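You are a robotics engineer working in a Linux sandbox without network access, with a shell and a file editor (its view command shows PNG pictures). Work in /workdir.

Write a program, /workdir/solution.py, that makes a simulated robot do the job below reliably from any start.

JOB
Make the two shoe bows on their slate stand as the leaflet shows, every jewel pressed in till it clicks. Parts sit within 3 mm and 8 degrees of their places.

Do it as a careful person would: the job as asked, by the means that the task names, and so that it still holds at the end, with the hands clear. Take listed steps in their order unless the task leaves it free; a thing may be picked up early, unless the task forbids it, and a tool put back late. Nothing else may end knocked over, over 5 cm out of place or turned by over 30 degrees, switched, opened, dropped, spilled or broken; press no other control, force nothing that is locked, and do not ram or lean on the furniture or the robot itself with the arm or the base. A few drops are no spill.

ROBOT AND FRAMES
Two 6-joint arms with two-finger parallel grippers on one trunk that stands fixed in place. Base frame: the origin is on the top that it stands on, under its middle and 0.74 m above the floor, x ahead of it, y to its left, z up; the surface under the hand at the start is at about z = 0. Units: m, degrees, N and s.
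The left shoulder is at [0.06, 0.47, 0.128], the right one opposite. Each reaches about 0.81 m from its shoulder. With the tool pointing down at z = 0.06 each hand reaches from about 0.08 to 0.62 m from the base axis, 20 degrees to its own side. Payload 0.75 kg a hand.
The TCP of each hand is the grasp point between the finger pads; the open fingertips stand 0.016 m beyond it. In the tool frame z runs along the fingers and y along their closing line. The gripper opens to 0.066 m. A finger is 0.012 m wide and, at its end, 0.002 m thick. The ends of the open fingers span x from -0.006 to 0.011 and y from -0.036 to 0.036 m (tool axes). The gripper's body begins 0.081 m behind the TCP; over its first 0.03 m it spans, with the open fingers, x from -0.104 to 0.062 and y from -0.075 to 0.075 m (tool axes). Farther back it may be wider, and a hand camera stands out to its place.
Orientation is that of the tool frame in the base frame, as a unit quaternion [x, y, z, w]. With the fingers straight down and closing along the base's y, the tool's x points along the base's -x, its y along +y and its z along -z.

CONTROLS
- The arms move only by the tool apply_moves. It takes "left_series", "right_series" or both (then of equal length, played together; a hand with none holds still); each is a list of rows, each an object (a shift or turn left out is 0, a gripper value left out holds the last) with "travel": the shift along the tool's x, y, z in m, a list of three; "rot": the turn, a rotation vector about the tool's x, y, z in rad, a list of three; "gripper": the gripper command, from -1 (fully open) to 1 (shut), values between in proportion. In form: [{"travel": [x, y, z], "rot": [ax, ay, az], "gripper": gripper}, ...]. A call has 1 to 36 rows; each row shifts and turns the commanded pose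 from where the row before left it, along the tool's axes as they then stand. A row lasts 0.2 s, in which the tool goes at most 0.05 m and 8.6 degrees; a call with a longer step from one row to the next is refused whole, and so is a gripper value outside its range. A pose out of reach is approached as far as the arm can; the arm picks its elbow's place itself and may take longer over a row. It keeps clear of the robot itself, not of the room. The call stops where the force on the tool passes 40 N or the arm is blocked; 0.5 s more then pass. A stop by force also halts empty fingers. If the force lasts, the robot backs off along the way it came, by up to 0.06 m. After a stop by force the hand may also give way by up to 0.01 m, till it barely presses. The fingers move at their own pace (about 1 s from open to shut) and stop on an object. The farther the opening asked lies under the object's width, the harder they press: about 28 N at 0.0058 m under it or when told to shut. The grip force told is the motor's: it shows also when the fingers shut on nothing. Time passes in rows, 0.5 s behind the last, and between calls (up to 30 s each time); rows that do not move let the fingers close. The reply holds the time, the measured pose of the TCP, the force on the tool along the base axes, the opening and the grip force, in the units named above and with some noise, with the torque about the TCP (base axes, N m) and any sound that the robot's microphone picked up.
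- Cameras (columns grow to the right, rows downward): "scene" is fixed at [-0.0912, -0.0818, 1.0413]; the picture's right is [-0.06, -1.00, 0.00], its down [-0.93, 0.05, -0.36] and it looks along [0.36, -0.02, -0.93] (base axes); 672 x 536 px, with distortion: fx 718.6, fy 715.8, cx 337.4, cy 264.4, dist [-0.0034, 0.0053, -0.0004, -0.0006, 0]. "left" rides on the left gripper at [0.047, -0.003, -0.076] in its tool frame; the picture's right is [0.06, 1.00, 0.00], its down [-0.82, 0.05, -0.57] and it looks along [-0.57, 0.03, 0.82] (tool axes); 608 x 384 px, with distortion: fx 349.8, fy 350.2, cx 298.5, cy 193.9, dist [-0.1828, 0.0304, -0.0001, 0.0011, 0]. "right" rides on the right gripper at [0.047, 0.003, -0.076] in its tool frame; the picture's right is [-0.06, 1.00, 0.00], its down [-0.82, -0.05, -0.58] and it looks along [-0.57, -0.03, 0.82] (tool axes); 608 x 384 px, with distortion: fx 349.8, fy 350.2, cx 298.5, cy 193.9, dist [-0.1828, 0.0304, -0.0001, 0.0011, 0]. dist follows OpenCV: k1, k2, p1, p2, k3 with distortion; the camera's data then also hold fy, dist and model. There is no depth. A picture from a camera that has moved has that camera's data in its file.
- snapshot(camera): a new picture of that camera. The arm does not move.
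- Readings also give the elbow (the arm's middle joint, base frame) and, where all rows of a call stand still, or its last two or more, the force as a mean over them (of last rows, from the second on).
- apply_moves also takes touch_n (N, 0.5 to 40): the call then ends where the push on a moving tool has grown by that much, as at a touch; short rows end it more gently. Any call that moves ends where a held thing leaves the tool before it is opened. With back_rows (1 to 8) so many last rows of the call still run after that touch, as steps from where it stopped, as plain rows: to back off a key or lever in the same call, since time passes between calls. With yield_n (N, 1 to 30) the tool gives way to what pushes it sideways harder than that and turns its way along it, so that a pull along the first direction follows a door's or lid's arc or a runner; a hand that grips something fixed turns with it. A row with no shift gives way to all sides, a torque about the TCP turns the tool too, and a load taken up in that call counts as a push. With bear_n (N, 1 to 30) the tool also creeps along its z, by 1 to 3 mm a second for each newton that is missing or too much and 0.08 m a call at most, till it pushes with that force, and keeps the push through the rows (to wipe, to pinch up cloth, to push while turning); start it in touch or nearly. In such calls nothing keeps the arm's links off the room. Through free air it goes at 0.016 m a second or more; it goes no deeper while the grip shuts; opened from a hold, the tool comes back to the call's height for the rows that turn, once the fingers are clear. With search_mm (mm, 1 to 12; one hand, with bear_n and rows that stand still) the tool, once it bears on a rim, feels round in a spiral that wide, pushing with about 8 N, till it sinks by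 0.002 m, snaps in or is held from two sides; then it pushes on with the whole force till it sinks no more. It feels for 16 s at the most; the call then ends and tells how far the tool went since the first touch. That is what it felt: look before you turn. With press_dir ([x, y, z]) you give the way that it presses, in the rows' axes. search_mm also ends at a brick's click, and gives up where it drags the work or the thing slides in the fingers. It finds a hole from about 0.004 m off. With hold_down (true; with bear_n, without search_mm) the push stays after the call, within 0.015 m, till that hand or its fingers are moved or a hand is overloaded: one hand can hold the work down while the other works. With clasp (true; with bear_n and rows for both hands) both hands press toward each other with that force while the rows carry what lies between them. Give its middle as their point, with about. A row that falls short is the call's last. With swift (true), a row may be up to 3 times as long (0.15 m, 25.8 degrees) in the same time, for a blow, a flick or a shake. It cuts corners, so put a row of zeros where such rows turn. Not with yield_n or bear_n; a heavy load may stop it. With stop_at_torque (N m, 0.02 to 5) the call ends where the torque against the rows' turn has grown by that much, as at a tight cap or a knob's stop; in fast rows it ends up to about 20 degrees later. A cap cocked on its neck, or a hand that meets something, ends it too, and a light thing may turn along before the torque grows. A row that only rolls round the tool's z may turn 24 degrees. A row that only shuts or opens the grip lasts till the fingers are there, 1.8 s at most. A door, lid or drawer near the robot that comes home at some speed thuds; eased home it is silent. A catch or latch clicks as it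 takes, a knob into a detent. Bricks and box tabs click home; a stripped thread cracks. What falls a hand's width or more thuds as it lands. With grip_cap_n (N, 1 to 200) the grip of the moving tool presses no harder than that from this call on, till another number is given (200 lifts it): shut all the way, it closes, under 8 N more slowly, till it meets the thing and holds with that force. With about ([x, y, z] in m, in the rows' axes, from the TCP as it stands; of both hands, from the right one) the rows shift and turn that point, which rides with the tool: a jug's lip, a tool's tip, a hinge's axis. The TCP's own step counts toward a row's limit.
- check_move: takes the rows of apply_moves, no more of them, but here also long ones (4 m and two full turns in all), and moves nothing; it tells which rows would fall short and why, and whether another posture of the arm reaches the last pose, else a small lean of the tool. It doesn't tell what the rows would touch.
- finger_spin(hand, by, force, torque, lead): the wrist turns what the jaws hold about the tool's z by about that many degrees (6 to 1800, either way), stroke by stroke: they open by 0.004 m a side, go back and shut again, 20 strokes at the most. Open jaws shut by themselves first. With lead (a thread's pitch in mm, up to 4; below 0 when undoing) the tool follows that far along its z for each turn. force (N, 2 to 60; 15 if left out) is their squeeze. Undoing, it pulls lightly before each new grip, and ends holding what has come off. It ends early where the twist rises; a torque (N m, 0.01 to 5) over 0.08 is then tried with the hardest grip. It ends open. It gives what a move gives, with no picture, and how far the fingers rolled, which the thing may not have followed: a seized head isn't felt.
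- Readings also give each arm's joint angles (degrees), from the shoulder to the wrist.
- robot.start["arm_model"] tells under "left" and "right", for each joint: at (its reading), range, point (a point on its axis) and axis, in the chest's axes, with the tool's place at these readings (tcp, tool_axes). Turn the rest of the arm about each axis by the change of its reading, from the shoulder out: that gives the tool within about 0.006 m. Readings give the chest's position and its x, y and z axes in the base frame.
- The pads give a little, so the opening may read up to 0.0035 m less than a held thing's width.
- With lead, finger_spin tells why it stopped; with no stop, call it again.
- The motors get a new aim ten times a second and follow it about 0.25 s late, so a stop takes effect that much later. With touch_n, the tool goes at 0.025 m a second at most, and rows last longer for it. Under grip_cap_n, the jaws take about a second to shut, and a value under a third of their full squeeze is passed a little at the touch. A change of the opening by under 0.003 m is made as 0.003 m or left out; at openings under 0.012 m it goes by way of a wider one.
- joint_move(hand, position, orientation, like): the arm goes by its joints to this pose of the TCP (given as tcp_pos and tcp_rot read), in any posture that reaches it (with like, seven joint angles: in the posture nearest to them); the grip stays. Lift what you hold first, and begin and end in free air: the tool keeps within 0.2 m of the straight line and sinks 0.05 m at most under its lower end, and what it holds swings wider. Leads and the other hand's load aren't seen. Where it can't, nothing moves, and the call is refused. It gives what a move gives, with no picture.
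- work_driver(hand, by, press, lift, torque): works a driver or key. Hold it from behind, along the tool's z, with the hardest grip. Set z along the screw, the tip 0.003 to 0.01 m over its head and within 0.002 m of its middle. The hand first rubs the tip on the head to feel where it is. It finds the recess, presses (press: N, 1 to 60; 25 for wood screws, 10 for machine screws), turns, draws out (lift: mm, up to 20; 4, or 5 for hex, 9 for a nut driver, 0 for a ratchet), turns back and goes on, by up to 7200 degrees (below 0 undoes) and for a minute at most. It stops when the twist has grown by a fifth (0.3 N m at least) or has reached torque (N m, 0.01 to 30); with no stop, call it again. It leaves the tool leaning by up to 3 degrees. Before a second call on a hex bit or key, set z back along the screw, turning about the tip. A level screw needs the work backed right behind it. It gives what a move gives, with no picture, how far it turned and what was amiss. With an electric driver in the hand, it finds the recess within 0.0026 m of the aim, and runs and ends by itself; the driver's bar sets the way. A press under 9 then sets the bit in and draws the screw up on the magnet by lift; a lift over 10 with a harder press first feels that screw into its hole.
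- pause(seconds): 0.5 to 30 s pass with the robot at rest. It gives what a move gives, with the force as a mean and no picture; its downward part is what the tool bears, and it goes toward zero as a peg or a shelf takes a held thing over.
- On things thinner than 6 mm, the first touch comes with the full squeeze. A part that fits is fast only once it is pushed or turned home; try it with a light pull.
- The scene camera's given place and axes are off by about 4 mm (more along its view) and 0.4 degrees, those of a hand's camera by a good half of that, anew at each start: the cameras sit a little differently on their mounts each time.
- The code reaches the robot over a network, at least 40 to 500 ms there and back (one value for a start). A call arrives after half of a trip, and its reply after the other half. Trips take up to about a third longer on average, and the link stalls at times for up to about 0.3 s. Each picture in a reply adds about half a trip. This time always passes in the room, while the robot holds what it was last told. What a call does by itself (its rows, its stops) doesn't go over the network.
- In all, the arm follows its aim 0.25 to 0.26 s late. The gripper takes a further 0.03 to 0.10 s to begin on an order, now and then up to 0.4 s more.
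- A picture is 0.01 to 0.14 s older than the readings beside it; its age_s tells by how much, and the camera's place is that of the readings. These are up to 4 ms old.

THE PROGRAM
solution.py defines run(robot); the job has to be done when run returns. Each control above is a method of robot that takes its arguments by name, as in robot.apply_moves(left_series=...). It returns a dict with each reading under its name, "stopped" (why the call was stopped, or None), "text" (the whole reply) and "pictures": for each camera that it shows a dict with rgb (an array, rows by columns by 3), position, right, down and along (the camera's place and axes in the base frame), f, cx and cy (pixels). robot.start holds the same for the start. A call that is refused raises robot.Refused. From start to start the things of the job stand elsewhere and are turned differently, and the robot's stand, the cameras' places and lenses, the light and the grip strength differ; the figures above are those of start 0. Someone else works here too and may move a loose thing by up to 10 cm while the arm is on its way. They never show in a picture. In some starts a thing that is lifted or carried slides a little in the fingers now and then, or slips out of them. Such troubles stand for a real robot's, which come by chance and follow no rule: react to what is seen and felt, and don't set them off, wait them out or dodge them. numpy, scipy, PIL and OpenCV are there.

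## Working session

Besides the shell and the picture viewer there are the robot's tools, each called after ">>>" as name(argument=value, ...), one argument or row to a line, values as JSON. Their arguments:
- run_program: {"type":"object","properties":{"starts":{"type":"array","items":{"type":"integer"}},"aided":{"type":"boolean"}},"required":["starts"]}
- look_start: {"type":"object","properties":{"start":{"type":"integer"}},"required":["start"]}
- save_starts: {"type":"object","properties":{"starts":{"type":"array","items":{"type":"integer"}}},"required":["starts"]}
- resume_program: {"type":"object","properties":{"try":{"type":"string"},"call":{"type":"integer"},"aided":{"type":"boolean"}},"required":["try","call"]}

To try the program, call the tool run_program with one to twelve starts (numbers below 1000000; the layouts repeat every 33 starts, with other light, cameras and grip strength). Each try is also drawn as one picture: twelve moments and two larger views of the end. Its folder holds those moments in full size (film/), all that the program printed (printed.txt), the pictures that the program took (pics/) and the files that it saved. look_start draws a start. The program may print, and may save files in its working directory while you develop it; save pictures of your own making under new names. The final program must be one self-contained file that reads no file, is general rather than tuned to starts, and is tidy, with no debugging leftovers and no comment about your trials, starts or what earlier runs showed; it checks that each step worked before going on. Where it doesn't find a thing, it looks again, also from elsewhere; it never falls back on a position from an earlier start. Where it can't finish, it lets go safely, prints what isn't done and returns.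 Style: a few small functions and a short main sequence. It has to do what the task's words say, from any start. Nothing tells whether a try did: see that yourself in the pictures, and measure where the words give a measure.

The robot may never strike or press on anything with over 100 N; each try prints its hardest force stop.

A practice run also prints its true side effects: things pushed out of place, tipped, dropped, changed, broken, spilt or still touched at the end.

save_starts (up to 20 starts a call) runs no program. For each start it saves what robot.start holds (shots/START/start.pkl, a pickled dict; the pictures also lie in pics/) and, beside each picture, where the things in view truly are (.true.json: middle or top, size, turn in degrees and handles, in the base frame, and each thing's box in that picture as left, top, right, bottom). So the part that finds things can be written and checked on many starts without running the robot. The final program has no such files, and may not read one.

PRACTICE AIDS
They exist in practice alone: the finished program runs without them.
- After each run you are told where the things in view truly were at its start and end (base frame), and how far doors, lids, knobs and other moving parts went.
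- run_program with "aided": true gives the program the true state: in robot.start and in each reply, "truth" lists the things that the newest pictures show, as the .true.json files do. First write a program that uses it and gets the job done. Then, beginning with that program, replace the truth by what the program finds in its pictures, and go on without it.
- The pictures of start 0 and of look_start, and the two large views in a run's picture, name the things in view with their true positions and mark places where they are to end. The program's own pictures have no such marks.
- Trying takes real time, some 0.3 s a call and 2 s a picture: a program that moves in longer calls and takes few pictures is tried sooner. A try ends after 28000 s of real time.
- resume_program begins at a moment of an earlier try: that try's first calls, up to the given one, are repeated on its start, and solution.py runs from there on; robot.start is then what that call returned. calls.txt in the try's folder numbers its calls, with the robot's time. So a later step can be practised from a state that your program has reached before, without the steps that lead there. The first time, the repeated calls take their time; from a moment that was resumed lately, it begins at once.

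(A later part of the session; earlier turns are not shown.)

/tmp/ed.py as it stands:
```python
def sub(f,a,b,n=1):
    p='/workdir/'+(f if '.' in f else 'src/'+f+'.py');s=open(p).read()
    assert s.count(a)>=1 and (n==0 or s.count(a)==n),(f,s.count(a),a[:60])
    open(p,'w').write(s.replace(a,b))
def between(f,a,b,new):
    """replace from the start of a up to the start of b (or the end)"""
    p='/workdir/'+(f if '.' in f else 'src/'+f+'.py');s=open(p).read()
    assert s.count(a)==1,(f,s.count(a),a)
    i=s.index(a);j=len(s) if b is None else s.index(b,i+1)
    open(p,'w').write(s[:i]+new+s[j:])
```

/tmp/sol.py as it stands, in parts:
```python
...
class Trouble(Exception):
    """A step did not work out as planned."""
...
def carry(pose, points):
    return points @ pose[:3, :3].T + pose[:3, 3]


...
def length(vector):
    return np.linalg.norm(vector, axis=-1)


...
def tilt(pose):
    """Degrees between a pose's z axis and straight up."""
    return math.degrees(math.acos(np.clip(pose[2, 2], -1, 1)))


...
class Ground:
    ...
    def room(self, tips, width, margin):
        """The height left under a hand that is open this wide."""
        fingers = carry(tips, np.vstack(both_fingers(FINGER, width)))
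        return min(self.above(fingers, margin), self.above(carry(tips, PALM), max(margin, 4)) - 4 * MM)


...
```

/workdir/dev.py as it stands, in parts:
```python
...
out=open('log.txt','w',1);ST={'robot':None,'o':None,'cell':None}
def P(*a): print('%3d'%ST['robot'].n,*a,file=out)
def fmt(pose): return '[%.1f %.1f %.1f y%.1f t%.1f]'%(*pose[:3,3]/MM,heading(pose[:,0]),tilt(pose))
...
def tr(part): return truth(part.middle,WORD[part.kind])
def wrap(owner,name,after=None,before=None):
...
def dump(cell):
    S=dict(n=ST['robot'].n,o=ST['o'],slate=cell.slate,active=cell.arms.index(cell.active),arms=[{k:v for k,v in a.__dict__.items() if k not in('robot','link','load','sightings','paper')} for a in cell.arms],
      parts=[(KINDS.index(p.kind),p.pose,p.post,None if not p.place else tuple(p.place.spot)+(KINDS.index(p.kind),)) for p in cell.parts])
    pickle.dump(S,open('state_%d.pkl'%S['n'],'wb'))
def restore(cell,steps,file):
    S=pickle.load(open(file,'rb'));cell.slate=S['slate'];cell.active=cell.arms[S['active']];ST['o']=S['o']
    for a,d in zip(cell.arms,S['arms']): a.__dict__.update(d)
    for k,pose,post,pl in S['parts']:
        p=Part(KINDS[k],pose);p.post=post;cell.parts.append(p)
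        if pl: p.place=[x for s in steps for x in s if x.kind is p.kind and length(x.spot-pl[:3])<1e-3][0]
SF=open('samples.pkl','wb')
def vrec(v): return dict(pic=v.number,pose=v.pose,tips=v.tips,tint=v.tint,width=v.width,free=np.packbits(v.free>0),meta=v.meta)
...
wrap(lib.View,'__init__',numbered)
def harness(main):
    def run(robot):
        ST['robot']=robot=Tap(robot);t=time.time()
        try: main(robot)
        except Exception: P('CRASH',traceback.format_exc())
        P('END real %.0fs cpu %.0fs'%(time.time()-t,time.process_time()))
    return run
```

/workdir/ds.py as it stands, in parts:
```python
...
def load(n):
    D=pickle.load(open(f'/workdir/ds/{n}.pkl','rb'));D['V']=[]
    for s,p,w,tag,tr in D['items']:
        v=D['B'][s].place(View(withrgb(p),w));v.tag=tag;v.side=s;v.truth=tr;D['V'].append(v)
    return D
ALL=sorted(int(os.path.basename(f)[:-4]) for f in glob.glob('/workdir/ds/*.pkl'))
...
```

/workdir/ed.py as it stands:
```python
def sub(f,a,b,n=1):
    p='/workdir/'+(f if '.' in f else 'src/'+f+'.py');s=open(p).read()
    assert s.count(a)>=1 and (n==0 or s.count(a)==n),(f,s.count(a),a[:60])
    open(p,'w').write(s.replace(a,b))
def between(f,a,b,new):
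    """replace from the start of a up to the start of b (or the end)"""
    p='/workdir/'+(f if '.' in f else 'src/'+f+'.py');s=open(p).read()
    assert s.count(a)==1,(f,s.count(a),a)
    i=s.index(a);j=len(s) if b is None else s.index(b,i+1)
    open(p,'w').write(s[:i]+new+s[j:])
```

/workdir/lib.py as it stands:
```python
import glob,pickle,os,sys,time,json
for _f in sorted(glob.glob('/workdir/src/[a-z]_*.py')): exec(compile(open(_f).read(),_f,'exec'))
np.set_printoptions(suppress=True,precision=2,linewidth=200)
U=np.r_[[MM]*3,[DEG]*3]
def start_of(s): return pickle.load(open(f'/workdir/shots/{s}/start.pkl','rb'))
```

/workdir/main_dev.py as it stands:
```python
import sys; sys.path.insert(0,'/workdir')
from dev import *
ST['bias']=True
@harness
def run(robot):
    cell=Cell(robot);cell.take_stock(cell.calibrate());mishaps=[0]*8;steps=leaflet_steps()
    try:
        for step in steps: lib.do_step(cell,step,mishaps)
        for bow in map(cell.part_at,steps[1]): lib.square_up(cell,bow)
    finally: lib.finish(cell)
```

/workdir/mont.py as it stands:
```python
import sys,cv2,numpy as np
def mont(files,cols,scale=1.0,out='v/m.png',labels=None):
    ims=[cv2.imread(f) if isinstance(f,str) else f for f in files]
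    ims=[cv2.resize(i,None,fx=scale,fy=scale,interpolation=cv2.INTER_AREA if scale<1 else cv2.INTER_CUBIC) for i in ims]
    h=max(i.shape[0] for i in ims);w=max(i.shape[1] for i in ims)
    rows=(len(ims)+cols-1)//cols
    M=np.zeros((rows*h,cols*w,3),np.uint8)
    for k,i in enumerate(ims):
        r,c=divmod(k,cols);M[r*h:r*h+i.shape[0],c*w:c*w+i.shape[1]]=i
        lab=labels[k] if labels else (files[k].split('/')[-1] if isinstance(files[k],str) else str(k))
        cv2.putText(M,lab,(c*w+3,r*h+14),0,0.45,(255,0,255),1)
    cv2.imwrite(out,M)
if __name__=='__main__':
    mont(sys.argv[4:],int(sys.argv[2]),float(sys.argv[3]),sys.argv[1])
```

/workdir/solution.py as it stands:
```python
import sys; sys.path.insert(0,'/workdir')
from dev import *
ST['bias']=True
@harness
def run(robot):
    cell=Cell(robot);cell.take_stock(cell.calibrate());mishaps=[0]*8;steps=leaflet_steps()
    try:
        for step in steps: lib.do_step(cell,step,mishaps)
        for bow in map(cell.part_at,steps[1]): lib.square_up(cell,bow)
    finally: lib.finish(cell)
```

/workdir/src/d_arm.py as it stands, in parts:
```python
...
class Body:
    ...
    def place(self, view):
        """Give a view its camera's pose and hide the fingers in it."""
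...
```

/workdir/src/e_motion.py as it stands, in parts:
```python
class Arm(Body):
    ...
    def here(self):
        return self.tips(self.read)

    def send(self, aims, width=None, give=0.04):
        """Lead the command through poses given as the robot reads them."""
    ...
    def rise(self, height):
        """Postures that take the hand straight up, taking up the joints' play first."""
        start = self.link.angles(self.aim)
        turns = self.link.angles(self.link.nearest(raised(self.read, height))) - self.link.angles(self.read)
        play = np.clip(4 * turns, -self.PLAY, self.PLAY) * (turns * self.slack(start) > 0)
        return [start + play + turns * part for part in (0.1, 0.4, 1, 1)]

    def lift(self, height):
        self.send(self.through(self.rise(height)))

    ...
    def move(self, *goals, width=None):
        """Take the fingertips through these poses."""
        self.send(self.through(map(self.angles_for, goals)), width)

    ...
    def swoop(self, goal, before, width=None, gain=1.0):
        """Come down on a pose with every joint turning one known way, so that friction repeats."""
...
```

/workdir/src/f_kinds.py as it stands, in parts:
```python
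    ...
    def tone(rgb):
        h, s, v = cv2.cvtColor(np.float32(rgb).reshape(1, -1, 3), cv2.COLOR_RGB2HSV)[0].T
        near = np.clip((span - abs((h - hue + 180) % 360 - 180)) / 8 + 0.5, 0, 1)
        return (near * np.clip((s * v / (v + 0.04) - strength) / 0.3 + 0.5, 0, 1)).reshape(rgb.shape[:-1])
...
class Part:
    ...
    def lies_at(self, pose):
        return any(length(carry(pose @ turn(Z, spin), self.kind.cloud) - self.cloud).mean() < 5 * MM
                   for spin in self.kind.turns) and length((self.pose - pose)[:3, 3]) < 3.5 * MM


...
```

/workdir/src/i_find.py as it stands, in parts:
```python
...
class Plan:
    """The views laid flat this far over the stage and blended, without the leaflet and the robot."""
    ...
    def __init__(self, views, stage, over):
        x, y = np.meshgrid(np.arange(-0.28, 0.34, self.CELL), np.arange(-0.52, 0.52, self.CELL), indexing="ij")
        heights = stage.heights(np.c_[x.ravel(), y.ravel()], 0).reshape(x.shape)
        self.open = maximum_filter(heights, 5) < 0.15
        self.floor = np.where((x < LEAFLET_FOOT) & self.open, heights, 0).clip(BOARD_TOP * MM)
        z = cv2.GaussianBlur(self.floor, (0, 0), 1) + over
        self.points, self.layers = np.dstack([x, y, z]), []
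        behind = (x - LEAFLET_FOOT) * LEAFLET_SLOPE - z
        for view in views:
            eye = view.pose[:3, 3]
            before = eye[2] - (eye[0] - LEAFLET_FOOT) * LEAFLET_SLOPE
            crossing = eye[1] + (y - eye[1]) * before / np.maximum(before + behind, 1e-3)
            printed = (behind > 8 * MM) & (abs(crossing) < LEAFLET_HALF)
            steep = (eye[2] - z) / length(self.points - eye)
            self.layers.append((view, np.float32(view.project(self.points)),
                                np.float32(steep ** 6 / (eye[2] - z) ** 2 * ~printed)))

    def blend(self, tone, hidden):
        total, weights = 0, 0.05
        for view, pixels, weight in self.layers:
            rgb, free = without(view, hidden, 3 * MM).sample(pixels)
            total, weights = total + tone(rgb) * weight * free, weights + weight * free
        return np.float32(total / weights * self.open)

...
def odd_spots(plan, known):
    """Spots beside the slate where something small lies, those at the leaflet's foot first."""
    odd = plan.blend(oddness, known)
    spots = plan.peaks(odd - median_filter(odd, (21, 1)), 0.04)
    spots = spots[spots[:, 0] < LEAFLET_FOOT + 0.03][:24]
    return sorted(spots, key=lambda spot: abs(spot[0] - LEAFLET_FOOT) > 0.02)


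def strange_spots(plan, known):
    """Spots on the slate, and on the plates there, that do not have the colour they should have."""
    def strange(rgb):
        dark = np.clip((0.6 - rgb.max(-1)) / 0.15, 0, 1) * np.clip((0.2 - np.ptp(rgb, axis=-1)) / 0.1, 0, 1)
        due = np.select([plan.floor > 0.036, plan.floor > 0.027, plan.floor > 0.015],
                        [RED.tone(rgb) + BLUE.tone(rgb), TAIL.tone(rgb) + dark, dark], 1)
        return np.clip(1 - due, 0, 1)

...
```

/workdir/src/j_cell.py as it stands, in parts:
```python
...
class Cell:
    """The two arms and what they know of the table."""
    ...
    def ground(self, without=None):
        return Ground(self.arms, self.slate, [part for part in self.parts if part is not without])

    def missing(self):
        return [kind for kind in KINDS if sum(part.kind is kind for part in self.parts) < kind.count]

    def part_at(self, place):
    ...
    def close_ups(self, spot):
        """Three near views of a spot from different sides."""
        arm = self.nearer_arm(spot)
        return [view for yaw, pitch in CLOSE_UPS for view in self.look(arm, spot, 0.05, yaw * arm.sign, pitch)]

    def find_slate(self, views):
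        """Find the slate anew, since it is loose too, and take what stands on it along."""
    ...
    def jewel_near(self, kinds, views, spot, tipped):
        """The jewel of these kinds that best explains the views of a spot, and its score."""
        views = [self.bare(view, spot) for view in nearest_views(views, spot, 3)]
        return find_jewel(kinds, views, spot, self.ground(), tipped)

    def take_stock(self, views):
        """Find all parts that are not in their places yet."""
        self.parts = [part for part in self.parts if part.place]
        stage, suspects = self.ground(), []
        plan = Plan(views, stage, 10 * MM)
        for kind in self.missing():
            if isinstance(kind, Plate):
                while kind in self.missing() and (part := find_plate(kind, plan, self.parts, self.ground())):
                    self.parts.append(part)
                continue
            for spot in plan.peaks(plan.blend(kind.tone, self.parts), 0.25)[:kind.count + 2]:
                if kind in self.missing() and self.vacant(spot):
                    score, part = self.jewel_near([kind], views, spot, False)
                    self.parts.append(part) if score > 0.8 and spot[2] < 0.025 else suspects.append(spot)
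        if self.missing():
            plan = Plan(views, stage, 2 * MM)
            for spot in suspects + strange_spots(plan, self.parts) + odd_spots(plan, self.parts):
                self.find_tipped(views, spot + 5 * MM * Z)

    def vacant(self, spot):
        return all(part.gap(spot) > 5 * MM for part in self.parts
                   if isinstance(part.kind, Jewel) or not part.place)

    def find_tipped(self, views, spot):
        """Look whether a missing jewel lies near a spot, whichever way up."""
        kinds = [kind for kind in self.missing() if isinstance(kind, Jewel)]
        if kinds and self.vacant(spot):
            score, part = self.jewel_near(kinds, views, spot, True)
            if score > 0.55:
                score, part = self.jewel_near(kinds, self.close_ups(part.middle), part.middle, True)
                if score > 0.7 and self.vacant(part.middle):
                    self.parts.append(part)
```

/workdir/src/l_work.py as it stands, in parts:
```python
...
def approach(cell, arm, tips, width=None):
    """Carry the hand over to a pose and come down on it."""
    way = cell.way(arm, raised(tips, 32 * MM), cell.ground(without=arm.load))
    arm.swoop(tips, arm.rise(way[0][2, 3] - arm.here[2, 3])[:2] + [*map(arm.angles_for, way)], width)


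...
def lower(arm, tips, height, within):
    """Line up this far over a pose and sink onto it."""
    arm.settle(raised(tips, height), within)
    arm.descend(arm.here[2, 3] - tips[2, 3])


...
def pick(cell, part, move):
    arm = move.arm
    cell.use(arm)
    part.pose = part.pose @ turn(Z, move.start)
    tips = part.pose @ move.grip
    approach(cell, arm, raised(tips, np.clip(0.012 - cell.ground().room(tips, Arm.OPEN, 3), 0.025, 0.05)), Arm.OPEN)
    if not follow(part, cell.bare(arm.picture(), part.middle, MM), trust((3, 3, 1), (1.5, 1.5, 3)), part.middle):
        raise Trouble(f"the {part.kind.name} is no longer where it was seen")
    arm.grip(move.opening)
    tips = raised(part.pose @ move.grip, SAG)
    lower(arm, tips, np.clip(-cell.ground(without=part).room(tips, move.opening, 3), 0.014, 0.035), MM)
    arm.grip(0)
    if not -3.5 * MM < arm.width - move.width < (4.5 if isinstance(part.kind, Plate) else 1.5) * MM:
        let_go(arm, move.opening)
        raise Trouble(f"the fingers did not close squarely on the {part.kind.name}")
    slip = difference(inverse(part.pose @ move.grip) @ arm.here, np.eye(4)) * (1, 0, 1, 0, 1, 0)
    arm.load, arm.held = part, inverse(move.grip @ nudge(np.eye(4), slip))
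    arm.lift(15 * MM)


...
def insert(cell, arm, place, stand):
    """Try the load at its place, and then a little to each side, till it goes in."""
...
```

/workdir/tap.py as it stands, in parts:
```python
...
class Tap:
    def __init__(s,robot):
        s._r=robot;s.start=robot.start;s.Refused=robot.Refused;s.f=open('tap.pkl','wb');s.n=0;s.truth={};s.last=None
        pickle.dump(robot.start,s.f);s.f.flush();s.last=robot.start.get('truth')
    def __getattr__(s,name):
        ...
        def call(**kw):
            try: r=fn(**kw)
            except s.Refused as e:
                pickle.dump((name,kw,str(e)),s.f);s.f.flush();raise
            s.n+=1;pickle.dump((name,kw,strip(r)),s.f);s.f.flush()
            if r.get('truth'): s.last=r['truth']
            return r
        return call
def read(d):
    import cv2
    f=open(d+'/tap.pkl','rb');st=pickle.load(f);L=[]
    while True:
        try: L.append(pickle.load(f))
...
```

```bash
cd /workdir; python3 - <<'P'
from ed import *
sub('l_work','''    arm.swoop(tips, arm.rise(way[0][2, 3] - arm.here[2, 3])[:2] + [*map(arm.angles_for, way)], width)
''','''    arm.swoop(tips, map(arm.angles_for, way), width)
''')
sub('l_work','''    lower(arm, tips, np.clip(-cell.ground(without=part).room(tips, move.opening, 3), 0.014, 0.035), MM)
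''','''    clear = np.clip(-cell.ground(without=part).room(tips, move.opening, 3), 14 * MM, 35 * MM)
    lower(arm, tips, clear, MM)
''')
sub('l_work','    arm.lift(15 * MM)\n','    arm.lift(clear + 8 * MM)\n')
sub('f_kinds','.mean() < 5 * MM','.mean() < 6 * MM')
# dev harness
sub('dev.py',"def harness(main):",'''wrap(lib,'confirm',lambda r,cell,arm,part,place:P('  confirm',r,tr(part)) or r and dump(cell))
wrap(lib,'hover',lambda r,cell,spot:P('HOVER',r.side,fmt(r.here)))
wrap(lib,'find_plate',lambda r,kind,*a:r and P('   plate',kind.name,fmt(r.pose),tr(r)))
wrap(lib,'strange_spots',lambda r,*a:P('   strange',*[(s/MM).round().astype(int) for s in r]))
wrap(lib.Arm,'note',lambda r,a,x:x.get('heard') and x['heard']!='snap' and P('HEARD',x['heard']))
def stock_dump(cell,views):
    dump(cell);pickle.dump(dict(views=[vrec(v) for v in views],truth=list(ST['robot'].seen.values()),drop=ST.get('drop')),open('views_%d.pkl'%ST['robot'].n,'wb'))
    os.rename('state_%d.pkl'%ST['robot'].n,'before_%d.pkl'%ST['robot'].n)
wrap(lib.Cell,'take_stock',before=stock_dump)
wrap(lib.Cell,'survey',before=lambda *a:ST['robot'].seen.clear())
def help_find(r,cell,views):
    """practice only: where the search failed, say so and try the true spot"""
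    if not ST.get('help'): return
    for t in list(ST['robot'].seen.values()):
        spot=t['centre']-ST['o']
        if ('round' in t['name'] or 'knot' in t['name']) and cell.missing() and not any(length(p.middle-spot)<.008 for p in cell.parts):
            P('MISSED',t['name'],spot/MM,t['tilt']);cell.find_tipped(views,spot);dump(cell)
wrap(lib.Cell,'take_stock',help_find)
def inject(chance,kinds,most=99,seed=None):
    """practice only: drop the load at a random moment"""
    rng=np.random.default_rng(seed);send=lib.Arm.send;ST['left']=most
    def arm_it(r,cell,part,m):
        ST['fuse']=None
        if part.kind in kinds and ST['left']>0 and rng.random()<chance: ST['fuse']=int(rng.integers(5,55))
    wrap(lib,'pick',arm_it)
    def faulty(arm,aims,width=None,**k):
        if not arm.load or ST.get('fuse') is None or width is not None: return send(arm,aims,width,**k)
        if len(aims)<=ST['fuse']:
            ST['fuse']-=len(aims)+2;ST['fuse']=max(ST['fuse'],0);return send(arm,aims,width,**k)
        n,ST['fuse']=ST['fuse'],None;ST['left']-=1
        if n: send(arm,aims[:n],give=.2)
        part,arm.load=arm.load,None
        send(arm,aims[n:n+3],min(arm.width+.014,.066),give=.2);ST['drop']=KINDS.index(part.kind)
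        P('DROP',part.kind.name,'hand',fmt(arm.here));raise Trouble('dropped on purpose')
    lib.Arm.send=faulty
def harness(main):''')
sub('dev.py',"if pl: p.place=[x for s in steps for x in s if x.kind is p.kind and length(x.spot-pl[:3])<1e-3][0]","if pl: p.place=[x for s in steps for x in s if x.kind is p.kind and length(x.spot-pl[:3])<1e-3][0];p.place.clicked=True")
sub('dev.py',"for a,d in zip(cell.arms,S['arms']): a.__dict__.update(d)","for a,d in zip(cell.arms,S['arms']): a.__dict__.update(d);a.taught=True")
sub('tap.py',"s.truth={};","s.seen={};")
sub('tap.py',"""            if r.get('truth'): s.last=r['truth']
            return r
        return call
def read""","""            if r.get('truth'):
                s.last=r['truth']
                if r.get('pictures'):
                    for t in r['truth']: s.seen[t['name'],tuple(np.round(np.array(t['centre'])*1000).astype(int))]=dict(t,centre=np.array(t['centre']))
            return r
        return call
def read""")
open('main_dev.py','w').write('''import sys; sys.path.insert(0,'/workdir')
from dev import *
ST['help']=True
lib.ATTEMPTS=16
inject(.55,KINDS,11)
run=harness(lib.run)
''')
P
cat ds.py | head -30; cat > t_st.py <<'P'
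from ds import *
def tkind(t): return KNOT if 'knot' in t['name'] else (GREEN if t['size'][0]<.016 else YELLOW) if 'round' in t['name'] else TAIL if 'tail' in t['name'] else (BLUE if t['centre'][1]>0 else RED) if 'glitter' in t['name'] else None
for n in ALL[int(sys.argv[1])::2]:
    D=load(n);V=[v for v in D['V'] if v.tag!='odd'];t0=time.time()
    c=Cell.__new__(Cell);c.arms=list(D['B'].values());c.slate=np.eye(4);c.parts=[];cu=[]
    c.close_ups=lambda spot:cu.append(spot) or V
    c.find_slate(V);c.take_stock(V);out=[]
    for p in c.parts:
        k=p.kind;ce=carry(p.pose,np.array([0,-.0235,.0046]) if k is TAIL else Z*(.006 if isinstance(k,Plate) else .008))
        t=min([t for t in D['T'] if tkind(t) is k],key=lambda t:length(t['centre']-ce));e=length(t['centre']-ce)/MM
        if e>2.6 or abs(tilt(p.pose)-t['tilt'])>3 or t['tilt']>3: out.append('%s:%.0fmm t%.0f/%d'%(k.name[:3],e,tilt(p.pose),t['tilt']))
    print(n,'slate',(c.slate[:2,3]/MM).round(1),'missing',[k.name for k in c.missing()],'closeups',len(cu),*out,'%.0fs'%(time.time()-t0),flush=True)
P
(python3 t_st.py 0 > /tmp/a0 2>&1 & python3 t_st.py 1 > /tmp/a1 2>&1; wait; cat /tmp/a0 /tmp/a1)
```

```text
"""Offline data set: calibrated views + truth in the slate frame."""
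from lib import *
from tap import *
def build(d):
    st,L=read(d);tags,sy,T=pickle.load(open(d+'/extra.pkl','rb'));n=int(d.split('start')[-1])
    B={s:Body(st,s) for s in('right','left')};W={'right':[],'left':[]};last=st;items=[];k=0;TT=list(T)
    for name,kw,r in L:
        if name!='snapshot': last=r;continue
        s=kw['camera'];p=r['pictures'][s];v=View(withrgb(p),last[s+'_width']);b=B[s];tag=tags[k];k+=1
        F=np.eye(4)
        if tag=='first':
            if s=='left': b.foot=B['right'].foot
            b.place(v);sc,F=seek_slate(v)
            if s=='right': b.foot=shift(*-F[:3,3]);F=b.foot@F
        if tag!='odd': b.learn(v,F);W[s].append(v)
        items.append((s,p,v,tag,r.get('truth')))
    for s in B: B[s].fit_mount(W[s]);B[s].adjust()
    sl=[t for t in T if 'slate' in t['name']][0]['centre'];o=np.array([sl[0],sl[1],0])
    cv=lambda t:dict(t,centre=np.subtract(t['centre'],o))
    out=dict(B=B,items=[(s,p,v.width,tag,[cv(t) for t in tr or []]) for s,p,v,tag,tr in items],T=[cv(t) for t in T],sy=sl[1],d=d)
    for b in B.values(): b.__class__.__module__='lib'
    pickle.dump(out,open(f'ds/{n}.pkl','wb'))
def load(n):
    D=pickle.load(open(f'/workdir/ds/{n}.pkl','rb'));D['V']=[]
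    for s,p,w,tag,tr in D['items']:
        v=D['B'][s].place(View(withrgb(p),w));v.tag=tag;v.side=s;v.truth=tr;D['V'].append(v)
    return D
ALL=sorted(int(os.path.basename(f)[:-4]) for f in glob.glob('/workdir/ds/*.pkl'))
if __name__=='__main__':
    for d in sorted(glob.glob('runs/01[34]_start*')): build(d)
Traceback (most recent call last):
  File "/workdir/t_st.py", line 4, in <module>
    D=load(n);V=[v for v in D['V'] if v.tag!='odd'];t0=time.time()
  File "/workdir/ds.py", line 26, in load
    v=D['B'][s].place(View(withrgb(p),w));v.tag=tag;v.side=s;v.truth=tr;D['V'].append(v)
  File "/workdir/src/d_arm.py", line 125, in place
    view.tips = self.tips(self.read_at(view))
                          ~~~~~~~~~~~~^^^^^^
  File "/workdir/src/d_arm.py", line 83, in read_at
    return self.bias @ view.read @ inverse(self.lens)
           ^^^^^^^^^
AttributeError: 'Body' object has no attribute 'bias'
Traceback (most recent call last):
  File "/workdir/t_st.py", line 4, in <module>
    D=load(n);V=[v for v in D['V'] if v.tag!='odd'];t0=time.time()
  File "/workdir/ds.py", line 26, in load
    v=D['B'][s].place(View(withrgb(p),w));v.tag=tag;v.side=s;v.truth=tr;D['V'].append(v)
  File "/workdir/src/d_arm.py", line 125, in place
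    view.tips = self.tips(self.read_at(view))
                          ~~~~~~~~~~~~^^^^^^
  File "/workdir/src/d_arm.py", line 83, in read_at
    return self.bias @ view.read @ inverse(self.lens)
           ^^^^^^^^^
AttributeError: 'Body' object has no attribute 'bias'
```

```bash
cd /workdir; python3 ds.py 2>&1 | tail -3; (python3 t_st.py 0 > /tmp/a0 2>&1 & python3 t_st.py 1 > /tmp/a1 2>&1; wait; cat /tmp/a0 /tmp/a1)
```

```text
3 slate [-0.1 -0. ] missing [] closeups 3 kno:0mm t32/29 yel:457mm t158/0 29s
6 slate [ 0. -0.] missing [] closeups 2 tai:1mm t11/11 yel:277mm t154/0 21s
8 slate [-0.   0.1] missing [] closeups 2 gre:329mm t149/0 15s
14 slate [-0.   0.3] missing [] closeups 2 gre:392mm t141/180 yel:84mm t164/0 24s
18 slate [-0.1 -0. ] missing [] closeups 1 yel:418mm t130/0 18s
22 slate [ 0.  -0.1] missing [] closeups 5 yel:79mm t180/0 22s
26 slate [0.  0.1] missing [] closeups 3 tai:1mm t10/11 gre:347mm t151/0 gre:330mm t103/0 16s
28 slate [-0.1  0. ] missing [] closeups 3 tai:1mm t15/15 tai:1mm t10/10 gre:377mm t152/0 yel:344mm t108/0 21s
4 slate [-0.1  0. ] missing [] closeups 1 tai:1mm t11/12 tai:2mm t10/9 gre:365mm t156/0 15s
7 slate [ 0. -0.] missing [] closeups 1 kno:502mm t90/129 18s
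10 slate [-0.  -0.2] missing [] closeups 2 kno:568mm t63/121 35s
15 slate [-0.   0.3] missing [] closeups 4 yel:1mm t180/180 22s
20 slate [0.1 0.1] missing [] closeups 2 tai:1mm t11/10 tai:0mm t14/15 yel:334mm t124/0 18s
23 slate [0.1 0. ] missing [] closeups 2 tai:0mm t13/13 yel:173mm t141/0 21s
27 slate [0.1 0.1] missing [] closeups 1 tai:0mm t9/9 yel:454mm t144/0 18s
```

```bash
cd /workdir; cat > t_x.py <<'P'
from ds import *
from mont import mont
ims=[]
for n in (3,8,22):
    D=load(n);V=[v for v in D['V'] if v.tag!='odd']
    c=Cell.__new__(Cell);c.arms=list(D['B'].values());c.slate=np.eye(4);c.parts=[]
    pl=Plan(V,c.ground(),2*MM);print([(s/MM).round().astype(int).tolist() for s in strange_spots(pl,[])])
    rgb=np.dstack([pl.blend(lambda x:x[...,k],[]) for k in (2,1,0)])[100:180,160:360][::-1,::-1]
    ims.append(np.uint8((rgb*220).clip(0,255)))
mont(ims,2,4)
P
python3 t_x.py
```

```text
[[-98, 484, 120], [-98, -482, 120], [98, 484, 120], [100, 504, 120], [84, 486, 120], [18, -82, 48], [18, 84, 48], [-76, 514, 120], [48, 482, 120], [22, -32, 33]]
[[-100, 484, 120], [-76, -478, 120], [98, 484, 120], [100, 506, 120], [-76, 516, 120], [84, 486, 120], [70, 488, 120], [18, 82, 48], [18, -82, 48], [46, 482, 120]]
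[[-94, -482, 120], [-88, 482, 120], [18, 84, 48], [18, -82, 48], [132, 478, 120], [22, -32, 33]]
```

View /workdir/v/m.png

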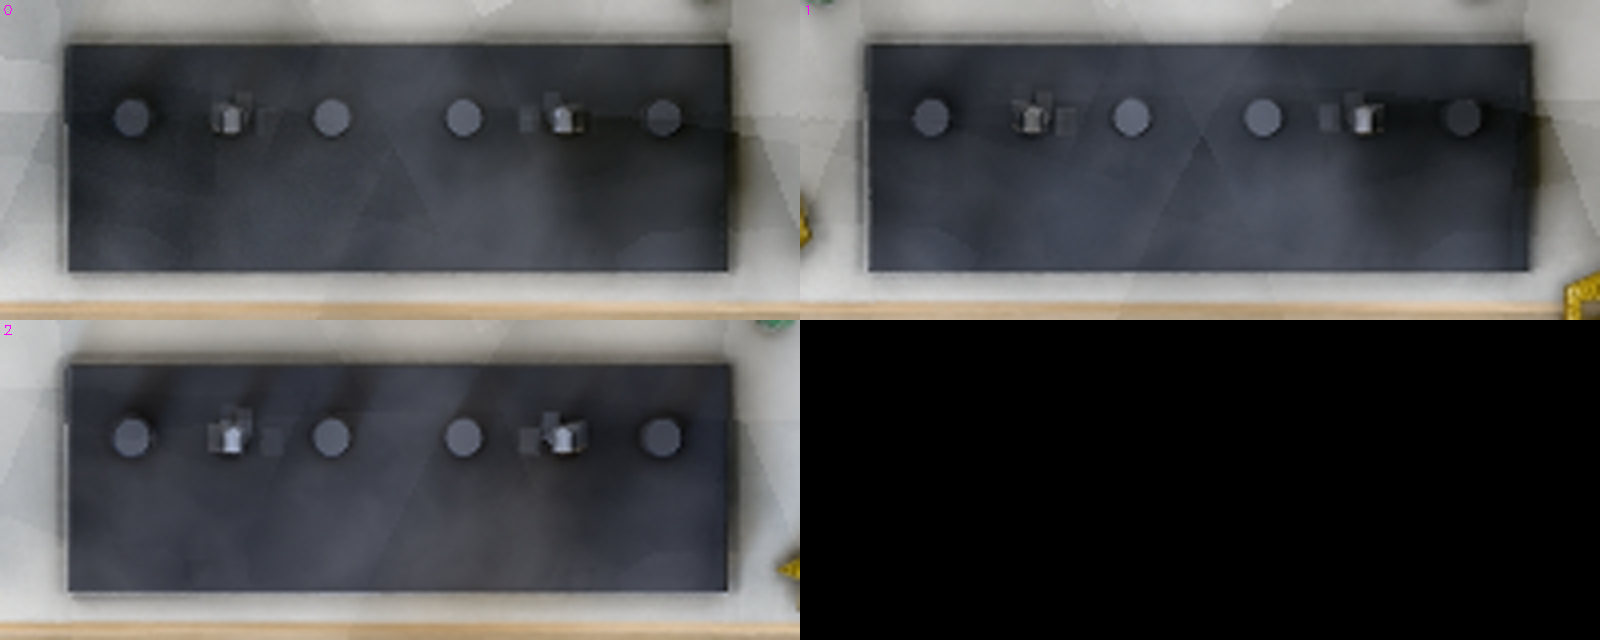

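```bash
cd /workdir; python3 - <<'P'
from ed import *
sub('i_find','maximum_filter(heights, 5) < 0.15','maximum_filter(heights, 5) < 0.11')
sub('i_find','''    spots = spots[spots[:, 0] < LEAFLET_FOOT + 0.03][:24]
''','''    spots = spots[(spots[:, 0] < LEAFLET_FOOT + 0.03) & (spots[:, 2] < 0.02)][:24]
''')
sub('i_find','''        due = np.select([plan.floor > 0.036, plan.floor > 0.027, plan.floor > 0.015],
                        [RED.tone(rgb) + BLUE.tone(rgb), TAIL.tone(rgb) + dark, dark], 1)
''','''        due = np.select([plan.floor > height for height in (0.044, 0.036, 0.027, 0.015)],
                        [1 - KNOT.tone(rgb), RED.tone(rgb) + BLUE.tone(rgb), TAIL.tone(rgb) + dark, dark], 1)
''')
between('j_cell','''        if self.missing():
            plan = Plan(views, stage, 2 * MM)''',None,'''        if self.missing():
            plan = Plan(views, stage, 2 * MM)
            spots = strange_spots(plan, self.parts) + odd_spots(plan, self.parts)
            self.find_tipped(views, suspects + [spot + 5 * MM * Z for spot in spots])

    def vacant(self, spot):
        return all(part.gap(spot) > 5 * MM for part in self.parts
                   if isinstance(part.kind, Jewel) or not part.place)

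    def likely_jewels(self, views, spots):
        """What may be missing jewels near the spots: plain cases at once, then the rest, best first."""
        doubtful = []
        for spot in spots:
            if self.missing(Jewel) and self.vacant(spot):
                score, part = self.jewel_near(self.missing(Jewel), views, spot, True)
                if score > 1:
                    yield part
                elif score > 0.55:
                    doubtful.append((score, part))
        yield from (part for _, part in sorted(doubtful, key=first, reverse=True)[:4])

    def find_tipped(self, views, spots):
        """Find jewels whichever way up they lie, and make sure of each from close by."""
        for seen in self.likely_jewels(views, spots):
            if self.missing(Jewel) and self.vacant(seen.middle):
                score, part = self.jewel_near(self.missing(Jewel), self.close_ups(seen.middle), seen.middle, True)
                if score > 0.75 and self.vacant(part.middle):
                    self.parts.append(part)
''')
sub('j_cell','''    def missing(self):
        return [kind for kind in KINDS if sum(part.kind is kind for part in self.parts) < kind.count]
''','''    def missing(self, sort=object):
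        return [kind for kind in KINDS
                if isinstance(kind, sort) and sum(part.kind is kind for part in self.parts) < kind.count]
''')
sub('dev.py','cell.find_tipped(views,spot)','cell.find_tipped(views,[spot])')
sub('t_st.py',"c.close_ups=lambda spot:cu.append(spot) or V","c.close_ups=lambda spot:cu.append(spot) or V;sc=[];jn=c.jewel_near;c.jewel_near=lambda k,v,s,t:(lambda r:(t and sc.append('%.2f'%r[0]),r)[1])(jn(k,v,s,t))")
sub('t_st.py',"len(cu),*out,","len(cu),*out,'|',*sc,")
P
(python3 t_st.py 0 > /tmp/a0 2>&1 & python3 t_st.py 1 > /tmp/a1 2>&1; wait; cat /tmp/a0 /tmp/a1)
```

```text
3 slate [-0.1 -0. ] missing [] closeups 2 kno:0mm t32/29 yel:121mm t165/0 | 1.32 1.33 0.31 0.39 0.28 1.33 1.37 29s
6 slate [ 0. -0.] missing [] closeups 1 tai:1mm t11/11 yel:93mm t180/0 | 0.80 0.20 0.23 0.85 1.28 1.32 19s
8 slate [-0.   0.1] missing [] closeups 1 gre:169mm t131/0 | 1.14 1.17 15s
14 slate [-0.   0.3] missing [] closeups 2 yel:84mm t164/0 gre:72mm t133/0 | 0.35 0.41 0.25 1.28 1.31 1.16 1.19 22s
18 slate [-0.1 -0. ] missing [] closeups 1 yel:90mm t180/0 | 0.31 0.09 0.13 0.99 1.03 1.06 20s
22 slate [ 0.  -0.1] missing [] closeups 1 yel:79mm t180/0 | 1.00 -0.00 1.06 1.10 17s
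26 slate [0.  0.1] missing [] closeups 2 tai:1mm t10/11 gre:160mm t144/0 gre:102mm t135/0 | 1.18 1.21 1.14 0.98 17s
28 slate [-0.1  0. ] missing [] closeups 2 tai:1mm t15/15 tai:1mm t10/10 gre:150mm t140/0 yel:88mm t180/0 | 0.24 0.31 0.26 1.22 1.26 1.09 1.16 22s
4 slate [-0.1  0. ] missing [] closeups 1 tai:1mm t11/12 tai:2mm t10/9 gre:178mm t133/0 | 1.24 1.28 15s
7 slate [ 0. -0.] missing [] closeups 1 kno:2mm t137/129 | 0.21 0.23 0.17 -0.07 0.10 0.06 1.43 1.51 49s
10 slate [-0.  -0.2] missing [] closeups 1 kno:1mm t120/121 | 0.30 0.36 1.34 1.38 36s
15 slate [-0.   0.3] missing [] closeups 1 yel:1mm t180/180 | 0.48 0.36 1.17 1.53 17s
20 slate [0.1 0.1] missing [] closeups 1 tai:1mm t11/10 tai:0mm t14/15 yel:109mm t180/0 | -0.04 0.23 0.07 0.81 1.27 1.30 19s
23 slate [0.1 0. ] missing [] closeups 1 tai:0mm t13/13 yel:1mm t90/90 | 0.88 0.79 0.10 -0.12 0.17 0.01 -0.10 0.89 0.23 0.24 0.26 0.15 0.12 0.24 0.02 0.23 0.38 0.34 0.08 0.10 0.78 -0.20 0.46 0.08 -0.07 0.56 0.21 0.26 0.90 39s
27 slate [0.1 0.1] missing [] closeups 1 tai:0mm t9/9 yel:1mm t138/137 | 0.15 0.14 0.21 0.89 0.87 -0.03 1.25 1.30 23s
```

```bash
cd /workdir; cp main_dev.py solution.py; python3 -c "import lib"
```

```text
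(no output)
```

>>> run_program(
  starts=[2,9,11,12],
  aided=true,
)

```text
start 2: the program ran to its end; ended at 60 s after 42 calls; force stops 0; side effects: none; picture: runs/020_start2/film.png
truly, at the start (base frame, m): ribbon tail middle [0.175, 0.07, 0.009], turned 31.0 degrees; glitter bow middle [0.436, -0.54, 0.016], turned -152.0 degrees; ribbon tail middle [0.255, -0.457, 0.015], turned -19.0 degrees; glitter bow middle [0.48, 0.131, 0.016], turned 142.0 degrees; knot jewel middle [0.407, -0.169, 0.018], turned -164.0 degrees; knot jewel middle [0.452, -0.331, 0.018], turned 116.0 degrees; round jewel middle [0.393, -0.07, 0.018], turned 84.0 degrees; round jewel middle [0.458, -0.379, 0.018], turned -131.0 degrees; round jewel middle [0.394, -0.378, 0.018], turned 3.0 degrees; round jewel middle [0.442, -0.225, 0.018], turned 99.0 degrees; round jewel middle [0.404, -0.017, 0.018], turned 77.0 degrees; round jewel middle [0.365, -0.335, 0.018], turned -107.0 degrees; round jewel middle [0.478, -0.049, 0.018], turned 73.0 degrees; round jewel middle [0.366, -0.159, 0.018], turned 16.0 degrees; bow project board middle [0.345, -0.18, 0.005], turned -90.0 degrees; slate bow stand middle [0.283, -0.18, 0.028], turned -90.0 degrees
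truly, at the end (base frame, m): ribbon tail middle [0.175, 0.07, 0.009], turned 31.0 degrees; glitter bow middle [0.436, -0.54, 0.016], turned -152.0 degrees; ribbon tail middle [0.255, -0.457, 0.015], turned -19.0 degrees; glitter bow middle [0.48, 0.131, 0.016], turned 142.0 degrees; knot jewel middle [0.407, -0.169, 0.018], turned -164.0 degrees; knot jewel middle [0.452, -0.331, 0.018], turned 116.0 degrees; round jewel middle [0.393, -0.07, 0.018], turned 84.0 degrees; round jewel middle [0.458, -0.379, 0.018], turned -131.0 degrees; round jewel middle [0.394, -0.378, 0.018], turned 3.0 degrees; round jewel middle [0.442, -0.225, 0.018], turned 99.0 degrees; round jewel middle [0.404, -0.017, 0.018], turned 77.0 degrees; round jewel middle [0.365, -0.335, 0.018], turned -107.0 degrees; round jewel middle [0.478, -0.049, 0.018], turned 73.0 degrees; round jewel middle [0.366, -0.159, 0.018], turned 16.0 degrees; bow project board middle [0.345, -0.18, 0.005], turned -90.0 degrees; bow leaflet middle [0.612, -0.171, 0.133], turned -89.0 degrees

start 9: the program ran to its end; ended at 1848 s after 1088 calls; force stops 0; side effects: none; picture: runs/020_start9/film.png
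truly, at the start (base frame, m): ribbon tail middle [0.238, 0.369, 0.015], turned -2.0 degrees; glitter bow middle [0.411, -0.283, 0.016], turned -54.0 degrees; ribbon tail middle [0.208, -0.319, 0.015], turned -97.0 degrees; glitter bow middle [0.462, 0.377, 0.016], turned 49.0 degrees; knot jewel middle [0.407, 0.118, 0.018], turned 13.0 degrees; knot jewel middle [0.444, -0.133, 0.018], turned -36.0 degrees; round jewel middle [0.364, 0.188, 0.018], turned -59.0 degrees; round jewel middle [0.375, -0.139, 0.018], turned 85.0 degrees; round jewel middle [0.447, -0.083, 0.018], turned 128.0 degrees; round jewel middle [0.438, 0.21, 0.018], turned 115.0 degrees; round jewel middle [0.392, 0.019, 0.018], turned -98.0 degrees; round jewel middle [0.456, 0.081, 0.018], turned -54.0 degrees; round jewel middle [0.381, -0.086, 0.018], turned 123.0 degrees; slate bow stand middle [0.283, 0.02, 0.028], turned -90.0 degrees; bow project board middle [0.345, 0.02, 0.005], turned -90.0 degrees; napkin middle [0.341, 0.611, 0.016], its own corners [[0.477, 0.609, 0.001], [0.377, 0.569, 0.002], [0.251, 0.672, 0.001], [0.357, 0.733, 0.001]], 31% lying open
truly, at the end (base frame, m): ribbon tail middle [0.277, 0.102, 0.027], turned -90.0 degrees; glitter bow middle [0.301, 0.103, 0.037], turned 91.0 degrees; ribbon tail middle [0.278, -0.063, 0.027], turned -89.0 degrees; glitter bow middle [0.302, -0.063, 0.037], turned -92.0 degrees; knot jewel middle [0.301, 0.103, 0.048], turned 90.0 degrees; knot jewel middle [0.301, -0.063, 0.048], turned 90.0 degrees; round jewel middle [0.301, 0.129, 0.048], turned -148.0 degrees; round jewel middle [0.301, -0.089, 0.048], turned -123.0 degrees; round jewel middle [0.302, -0.037, 0.048], turned 165.0 degrees; round jewel middle [0.302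, 0.077, 0.048], turned 171.0 degrees; round jewel middle [0.3, 0.153, 0.048], turned 39.0 degrees; round jewel middle [0.303, -0.013, 0.048], turned -114.0 degrees; round jewel middle [0.302, 0.053, 0.048], turned 36.0 degrees; round jewel middle [0.3, -0.113, 0.048], turned 167.0 degrees; blue t-shirt middle [0.379, -0.595, 0.036], its own corners (two of the hem, then the upper outer ends) [[0.375, -0.516, 0.005], [0.383, -0.588, 0.005], [0.281, -0.644, 0.005], [0.456, -0.54, 0.005]], the middle of its top edge [0.356, -0.679, 0.009], 20% lying open; laundry tub middle [0.37, -0.592, 0.045], turned 0.0 degrees
Trouble: dropped on purpose.
Trouble: dropped on purpose.
Trouble: dropped on purpose.
Trouble: dropped on purpose.
Trouble: dropped on purpose.
Trouble: dropped on purpose.
Trouble: the left arm stopped in row 19 (left hand): the held thing left the tool; the commanded pose is now the measured one.
Trouble: dropped on purpose.
Trouble: dropped on purpose.
Trouble: dropped on purpose.
Trouble: dropped on purpose.
Trouble: dropped on purpose.
Both bows stand on the slate, and every jewel has clicked home.

start 11: the program ran to its end; ended at 56 s after 42 calls; force stops 0; side effects: none; picture: runs/020_start11/film.png
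truly, at the start (base frame, m): ribbon tail middle [0.22, 0.213, 0.015], turned 168.0 degrees; glitter bow middle [0.441, -0.39, 0.016], turned -180.0 degrees; ribbon tail middle [0.294, -0.439, 0.015], turned -69.0 degrees; glitter bow middle [0.449, 0.235, 0.016], turned 103.0 degrees; knot jewel middle [0.419, 0.11, 0.018], turned 108.0 degrees; knot jewel middle [0.407, -0.071, 0.018], turned -70.0 degrees; round jewel middle [0.393, -0.029, 0.018], turned 135.0 degrees; round jewel middle [0.462, -0.162, 0.018], turned 118.0 degrees; round jewel middle [0.39, -0.109, 0.018], turned 90.0 degrees; round jewel middle [0.46, -0.281, 0.018], turned 164.0 degrees; round jewel middle [0.442, -0.009, 0.018], turned 20.0 degrees; round jewel middle [0.371, 0.085, 0.018], turned 163.0 degrees; round jewel middle [0.474, -0.211, 0.018], turned 144.0 degrees; round jewel middle [0.384, -0.311, 0.018], turned -150.0 degrees; slate bow stand middle [0.283, -0.08, 0.028], turned -90.0 degrees; bow project board middle [0.345, -0.08, 0.005], turned -90.0 degrees
truly, at the end (base frame, m): ribbon tail middle [0.22, 0.213, 0.015], turned 168.0 degrees; glitter bow middle [0.441, -0.39, 0.016], turned -180.0 degrees; ribbon tail middle [0.294, -0.439, 0.015], turned -69.0 degrees; glitter bow middle [0.449, 0.235, 0.016], turned 103.0 degrees; knot jewel middle [0.419, 0.11, 0.018], turned 108.0 degrees; knot jewel middle [0.407, -0.071, 0.018], turned -70.0 degrees; round jewel middle [0.393, -0.029, 0.018], turned 135.0 degrees; round jewel middle [0.462, -0.162, 0.018], turned 118.0 degrees; round jewel middle [0.39, -0.109, 0.018], turned 90.0 degrees; round jewel middle [0.46, -0.281, 0.018], turned 164.0 degrees; round jewel middle [0.442, -0.009, 0.018], turned 20.0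 degrees; round jewel middle [0.371, 0.085, 0.018], turned 163.0 degrees; round jewel middle [0.474, -0.211, 0.018], turned 144.0 degrees; round jewel middle [0.384, -0.311, 0.018], turned -150.0 degrees; bow project board middle [0.345, -0.08, 0.005], turned -90.0 degrees; bow leaflet middle [0.605, -0.066, 0.133], turned -89.0 degrees

start 12: the program ran to its end; ended at 2438 s after 1029 calls; force stops 0; side effects: none; picture: runs/020_start12/film.png
truly, at the start (base frame, m): ribbon tail middle [0.2, 0.187, 0.014], turned -129.0 degrees; glitter bow middle [0.433, -0.416, 0.016], turned 75.0 degrees; glitter bow middle [0.383, 0.251, 0.016], turned 139.0 degrees; knot jewel middle [0.401, -0.096, 0.018], turned -108.0 degrees; knot jewel middle [0.432, -0.043, 0.018], turned 156.0 degrees; round jewel middle [0.383, 0.08, 0.018], turned -74.0 degrees; round jewel middle [0.474, -0.212, 0.018], turned -46.0 degrees; round jewel middle [0.381, -0.032, 0.018], turned 15.0 degrees; round jewel middle [0.456, -0.285, 0.018], turned -76.0 degrees; round jewel middle [0.467, -0.161, 0.018], turned -138.0 degrees; round jewel middle [0.372, 0.021, 0.018], turned -82.0 degrees; round jewel middle [0.482, -0.055, 0.018], turned -159.0 degrees; round jewel middle [0.393, -0.178, 0.018], turned 76.0 degrees; slate bow stand middle [0.283, -0.08, 0.028], turned -90.0 degrees; bow project board middle [0.345, -0.08, 0.005], turned -90.0 degrees; bow leaflet middle [0.617, -0.073, 0.133], turned -90.0 degrees
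truly, at the end (base frame, m): ribbon tail middle [0.278, 0.003, 0.027], turned -90.0 degrees; glitter bow middle [0.302, 0.004, 0.037], turned 90.0 degrees; ribbon tail middle [0.278, -0.163, 0.027], turned -90.0 degrees; glitter bow middle [0.301, -0.163, 0.037], turned -94.0 degrees; knot jewel middle [0.301, -0.163, 0.048], turned -90.0 degrees; knot jewel middle [0.134, -0.08, 0.008], turned -60.0 degrees; round jewel middle [0.383, 0.08, 0.018], turned -74.0 degrees; round jewel middle [0.474, -0.212, 0.018], turned -46.0 degrees; round jewel middle [0.381, -0.032, 0.018], turned 15.0 degrees; round jewel middle [0.456, -0.285, 0.018], turned -76.0 degrees; round jewel middle [0.467, -0.161, 0.018], turned -138.0 degrees; round jewel middle [0.383, 0.026, 0.018], turned -77.0 degrees; round jewel middle [0.482, -0.055, 0.018], turned -159.0 degrees; round jewel middle [0.393, -0.178, 0.018], turned 76.0 degrees; blue t-shirt middle [0.38, -0.695, 0.036], its own corners (two of the hem, then the upper outer ends) [[0.375, -0.616, 0.005], [0.383, -0.688, 0.005], [0.281, -0.744, 0.005], [0.456, -0.64, 0.005]], the middle of its top edge [0.357, -0.779, 0.009], 20% lying open; slate bow stand middle [0.283, -0.08, 0.028], turned -90.0 degrees
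Trouble: dropped on purpose.
Trouble: dropped on purpose.
Trouble: dropped on purpose.
Trouble: dropped on purpose.
Trouble: the right arm stopped in row 17 (right hand): the held thing left the tool; the commanded pose is now the measured one.
Trouble: dropped on purpose.
Trouble: dropped on purpose.
Trouble: the fingers did not close squarely on the knot jewel.
Trouble: no way is seen to bring the knot jewel to its place.
Trouble: dropped on purpose.
Trouble: the knot jewel is no longer where it was seen.
Trouble: dropped on purpose.
Trouble: the right arm fell short.
Trouble: the right arm fell short.
Trouble: the right arm fell short.
Trouble: the right arm fell short.
Not done: knot jewel, green jewel, green jewel, green jewel, green jewel, yellow jewel, yellow jewel, yellow jewel, yellow jewel.
```

```bash
cd /workdir; tail -8 runs/020_start2/log.txt | cut -c1-200; tail -4 runs/020_start11/log.txt| cut -c1-200; cat > ev.sh <<'P'
#!/bin/bash
grep -E "TROUBLE|CRASH|END|TOPPRESS|ANGLE|DROP|MISSED|HEARD|HOVER|confirm|stage|False|STOCK|DONE" $1/log.txt | grep -v "on purpose" | awk -v a=${2:-0} -v b=${3:-99999} '$1+0>=a && $1+0<=b' | sed 's/  */ /g; s/slate \[.*//; s/grip \[.*//' | cut -c1-130
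P
chmod +x ev.sh; ./ev.sh runs/020_start12
```

```text
    if after: after(r,*a,**k)
              ~~~~~^^^^^^^^^^
  File "/workdir/dev.py", line 102, in help_find
    spot=t['centre']-ST['o']
         ~~~~~~~~~~~^~~~~~~~
TypeError: unsupported operand type(s) for -: 'float' and 'NoneType'

 42 END real 84s cpu 15s
         ~~~~~~~~~~~^~~~~~~~
TypeError: unsupported operand type(s) for -: 'float' and 'NoneType'

 42 END real 89s cpu 13s
 42 STOCK 7s missing [] 
 62 confirm True T[-6 82 27] y-90 t0
 62 DONE tail T[-6 82 27] y-90 t0 
 77 DROP tail hand [-14.4 -102.5 48.4 y-157.3 t149.8]
117 STOCK 8s missing [] 
131 DROP tail hand [-15.7 -65.4 51.2 y-22.4 t177.7]
171 STOCK 9s missing [] 
194 confirm True T[ -5 -84 27] y-90 t0
194 DONE tail T[ -5 -84 27] y-90 t0 
204 DROP red bow hand [27.5 46.6 96.4 y-91.4 t179.8]
244 STOCK 4s missing [] 
269 confirm True T[19 84 37] y90 t0
269 DONE red bow T[19 84 37] y90 t0 
269 MOVE blue bow [99.8 330.8 10.3 y139.0 t0.9] left stage [-160.0 25.7 0.0 y-30.0 t0.0] lean 1 -> 0 
297 DROP blue bow hand [11.9 -77.7 66.8 y-90.2 t178.5]
337 STOCK 3s missing [] 
337 MOVE blue bow [-3.8 -69.4 31.4 y69.5 t0.4] right stage [-160.0 -74.3 0.0 y150.0 t0.0] lean 0 -> 0 
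356 TROUBLE the right arm stopped in row 17 (right hand): the held thing left the tool; the commanded pose is now the measured one
396 STOCK 4s missing [] 
414 confirm True T[ 18 -83 37] y-90 t0
414 DONE blue bow T[ 18 -83 37] y-90 t0 
422 DROP knot jewel hand [117.1 -17.8 30.3 y-106.6 t179.2]
462 STOCK 2s missing [] 
492 DONE knot jewel T[ 18 -83 48] y-90 t0 T[ 18 -83 37] y-90 t0 
510 DROP knot jewel hand [6.5 86.1 62.8 y-90.3 t175.5]
564 STOCK 33s missing [] 
564 MOVE knot jewel [45.1 -100.9 37.6 y-3.2 t128.8] right stage [140.0 58.7 21.5 y90.0 t95.0] lean 4 -> 30 
572 TROUBLE the fingers did not close squarely on the knot jewel
626 STOCK 86s missing [] 
626 TROUBLE no way is seen to bring the knot jewel to its place
678 STOCK 105s missing [] 
678 MOVE knot jewel [76.7 93.2 26.0 y-74.8 t180.0] left stage [140.0 192.6 25.0 y180.0 t100.0] lean 30 -> 50 
697 MOVE knot jewel [140.7 195.4 24.2 y1.1 t90.0] right stage [-160.8 -14.8 0.1 y120.0 t10.0] lean 50 -> 30 
706 DROP knot jewel hand [142.1 189.0 37.2 y-94.3 t130.8]
753 STOCK 25s missing [] 
753 MOVE knot jewel [44.4 95.4 38.1 y-19.3 t131.0] left stage [140.0 192.6 21.5 y-90.0 t95.0] lean 12 -> 30 
755 follow knot jewel False sc0.45 d [0. 0. 0. 0. 0. 0.] [44.4 95.4 38.1 y160.7 t131.0] T[143 188 24] y176 t90
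755 TROUBLE the knot jewel is no longer where it was seen
801 STOCK 176s missing [] 
801 MOVE knot jewel [143.2 195.7 24.0 y-2.0 t90.0] right stage [-160.8 -14.8 0.1 y120.0 t10.0] lean 50 -> 30 
814 DROP knot jewel hand [-162.4 -12.3 21.6 y30.3 t150.4]
860 STOCK 78s missing [] 
860 MOVE knot jewel [-149.8 -0.3 16.0 y120.5 t180.0] right stage [136.5 179.7 25.0 y-30.0 t100.0] lean 40 -> 40 
862 TROUBLE the right arm fell short
928 STOCK 122s missing [] 
928 MOVE knot jewel [-149.3 -0.2 16.0 y-60.2 t180.0] right stage [136.5 179.7 25.0 y-30.0 t100.0] lean 40 -> 40 
930 TROUBLE the right arm fell short
976 STOCK 85s missing [] 
976 MOVE knot jewel [-149.3 -0.2 16.0 y-60.2 t180.0] right stage [136.5 179.7 25.0 y-30.0 t100.0] lean 40 -> 40 
978 TROUBLE the right arm fell short
1024 STOCK 79s missing [] 
1024 MOVE knot jewel [-149.5 -0.3 16.0 y-60.2 t180.0] right stage [136.5 179.7 25.0 y-30.0 t100.0] lean 40 -> 40 
1026 TROUBLE the right arm fell short
1029 END real 4140s cpu 985s
```

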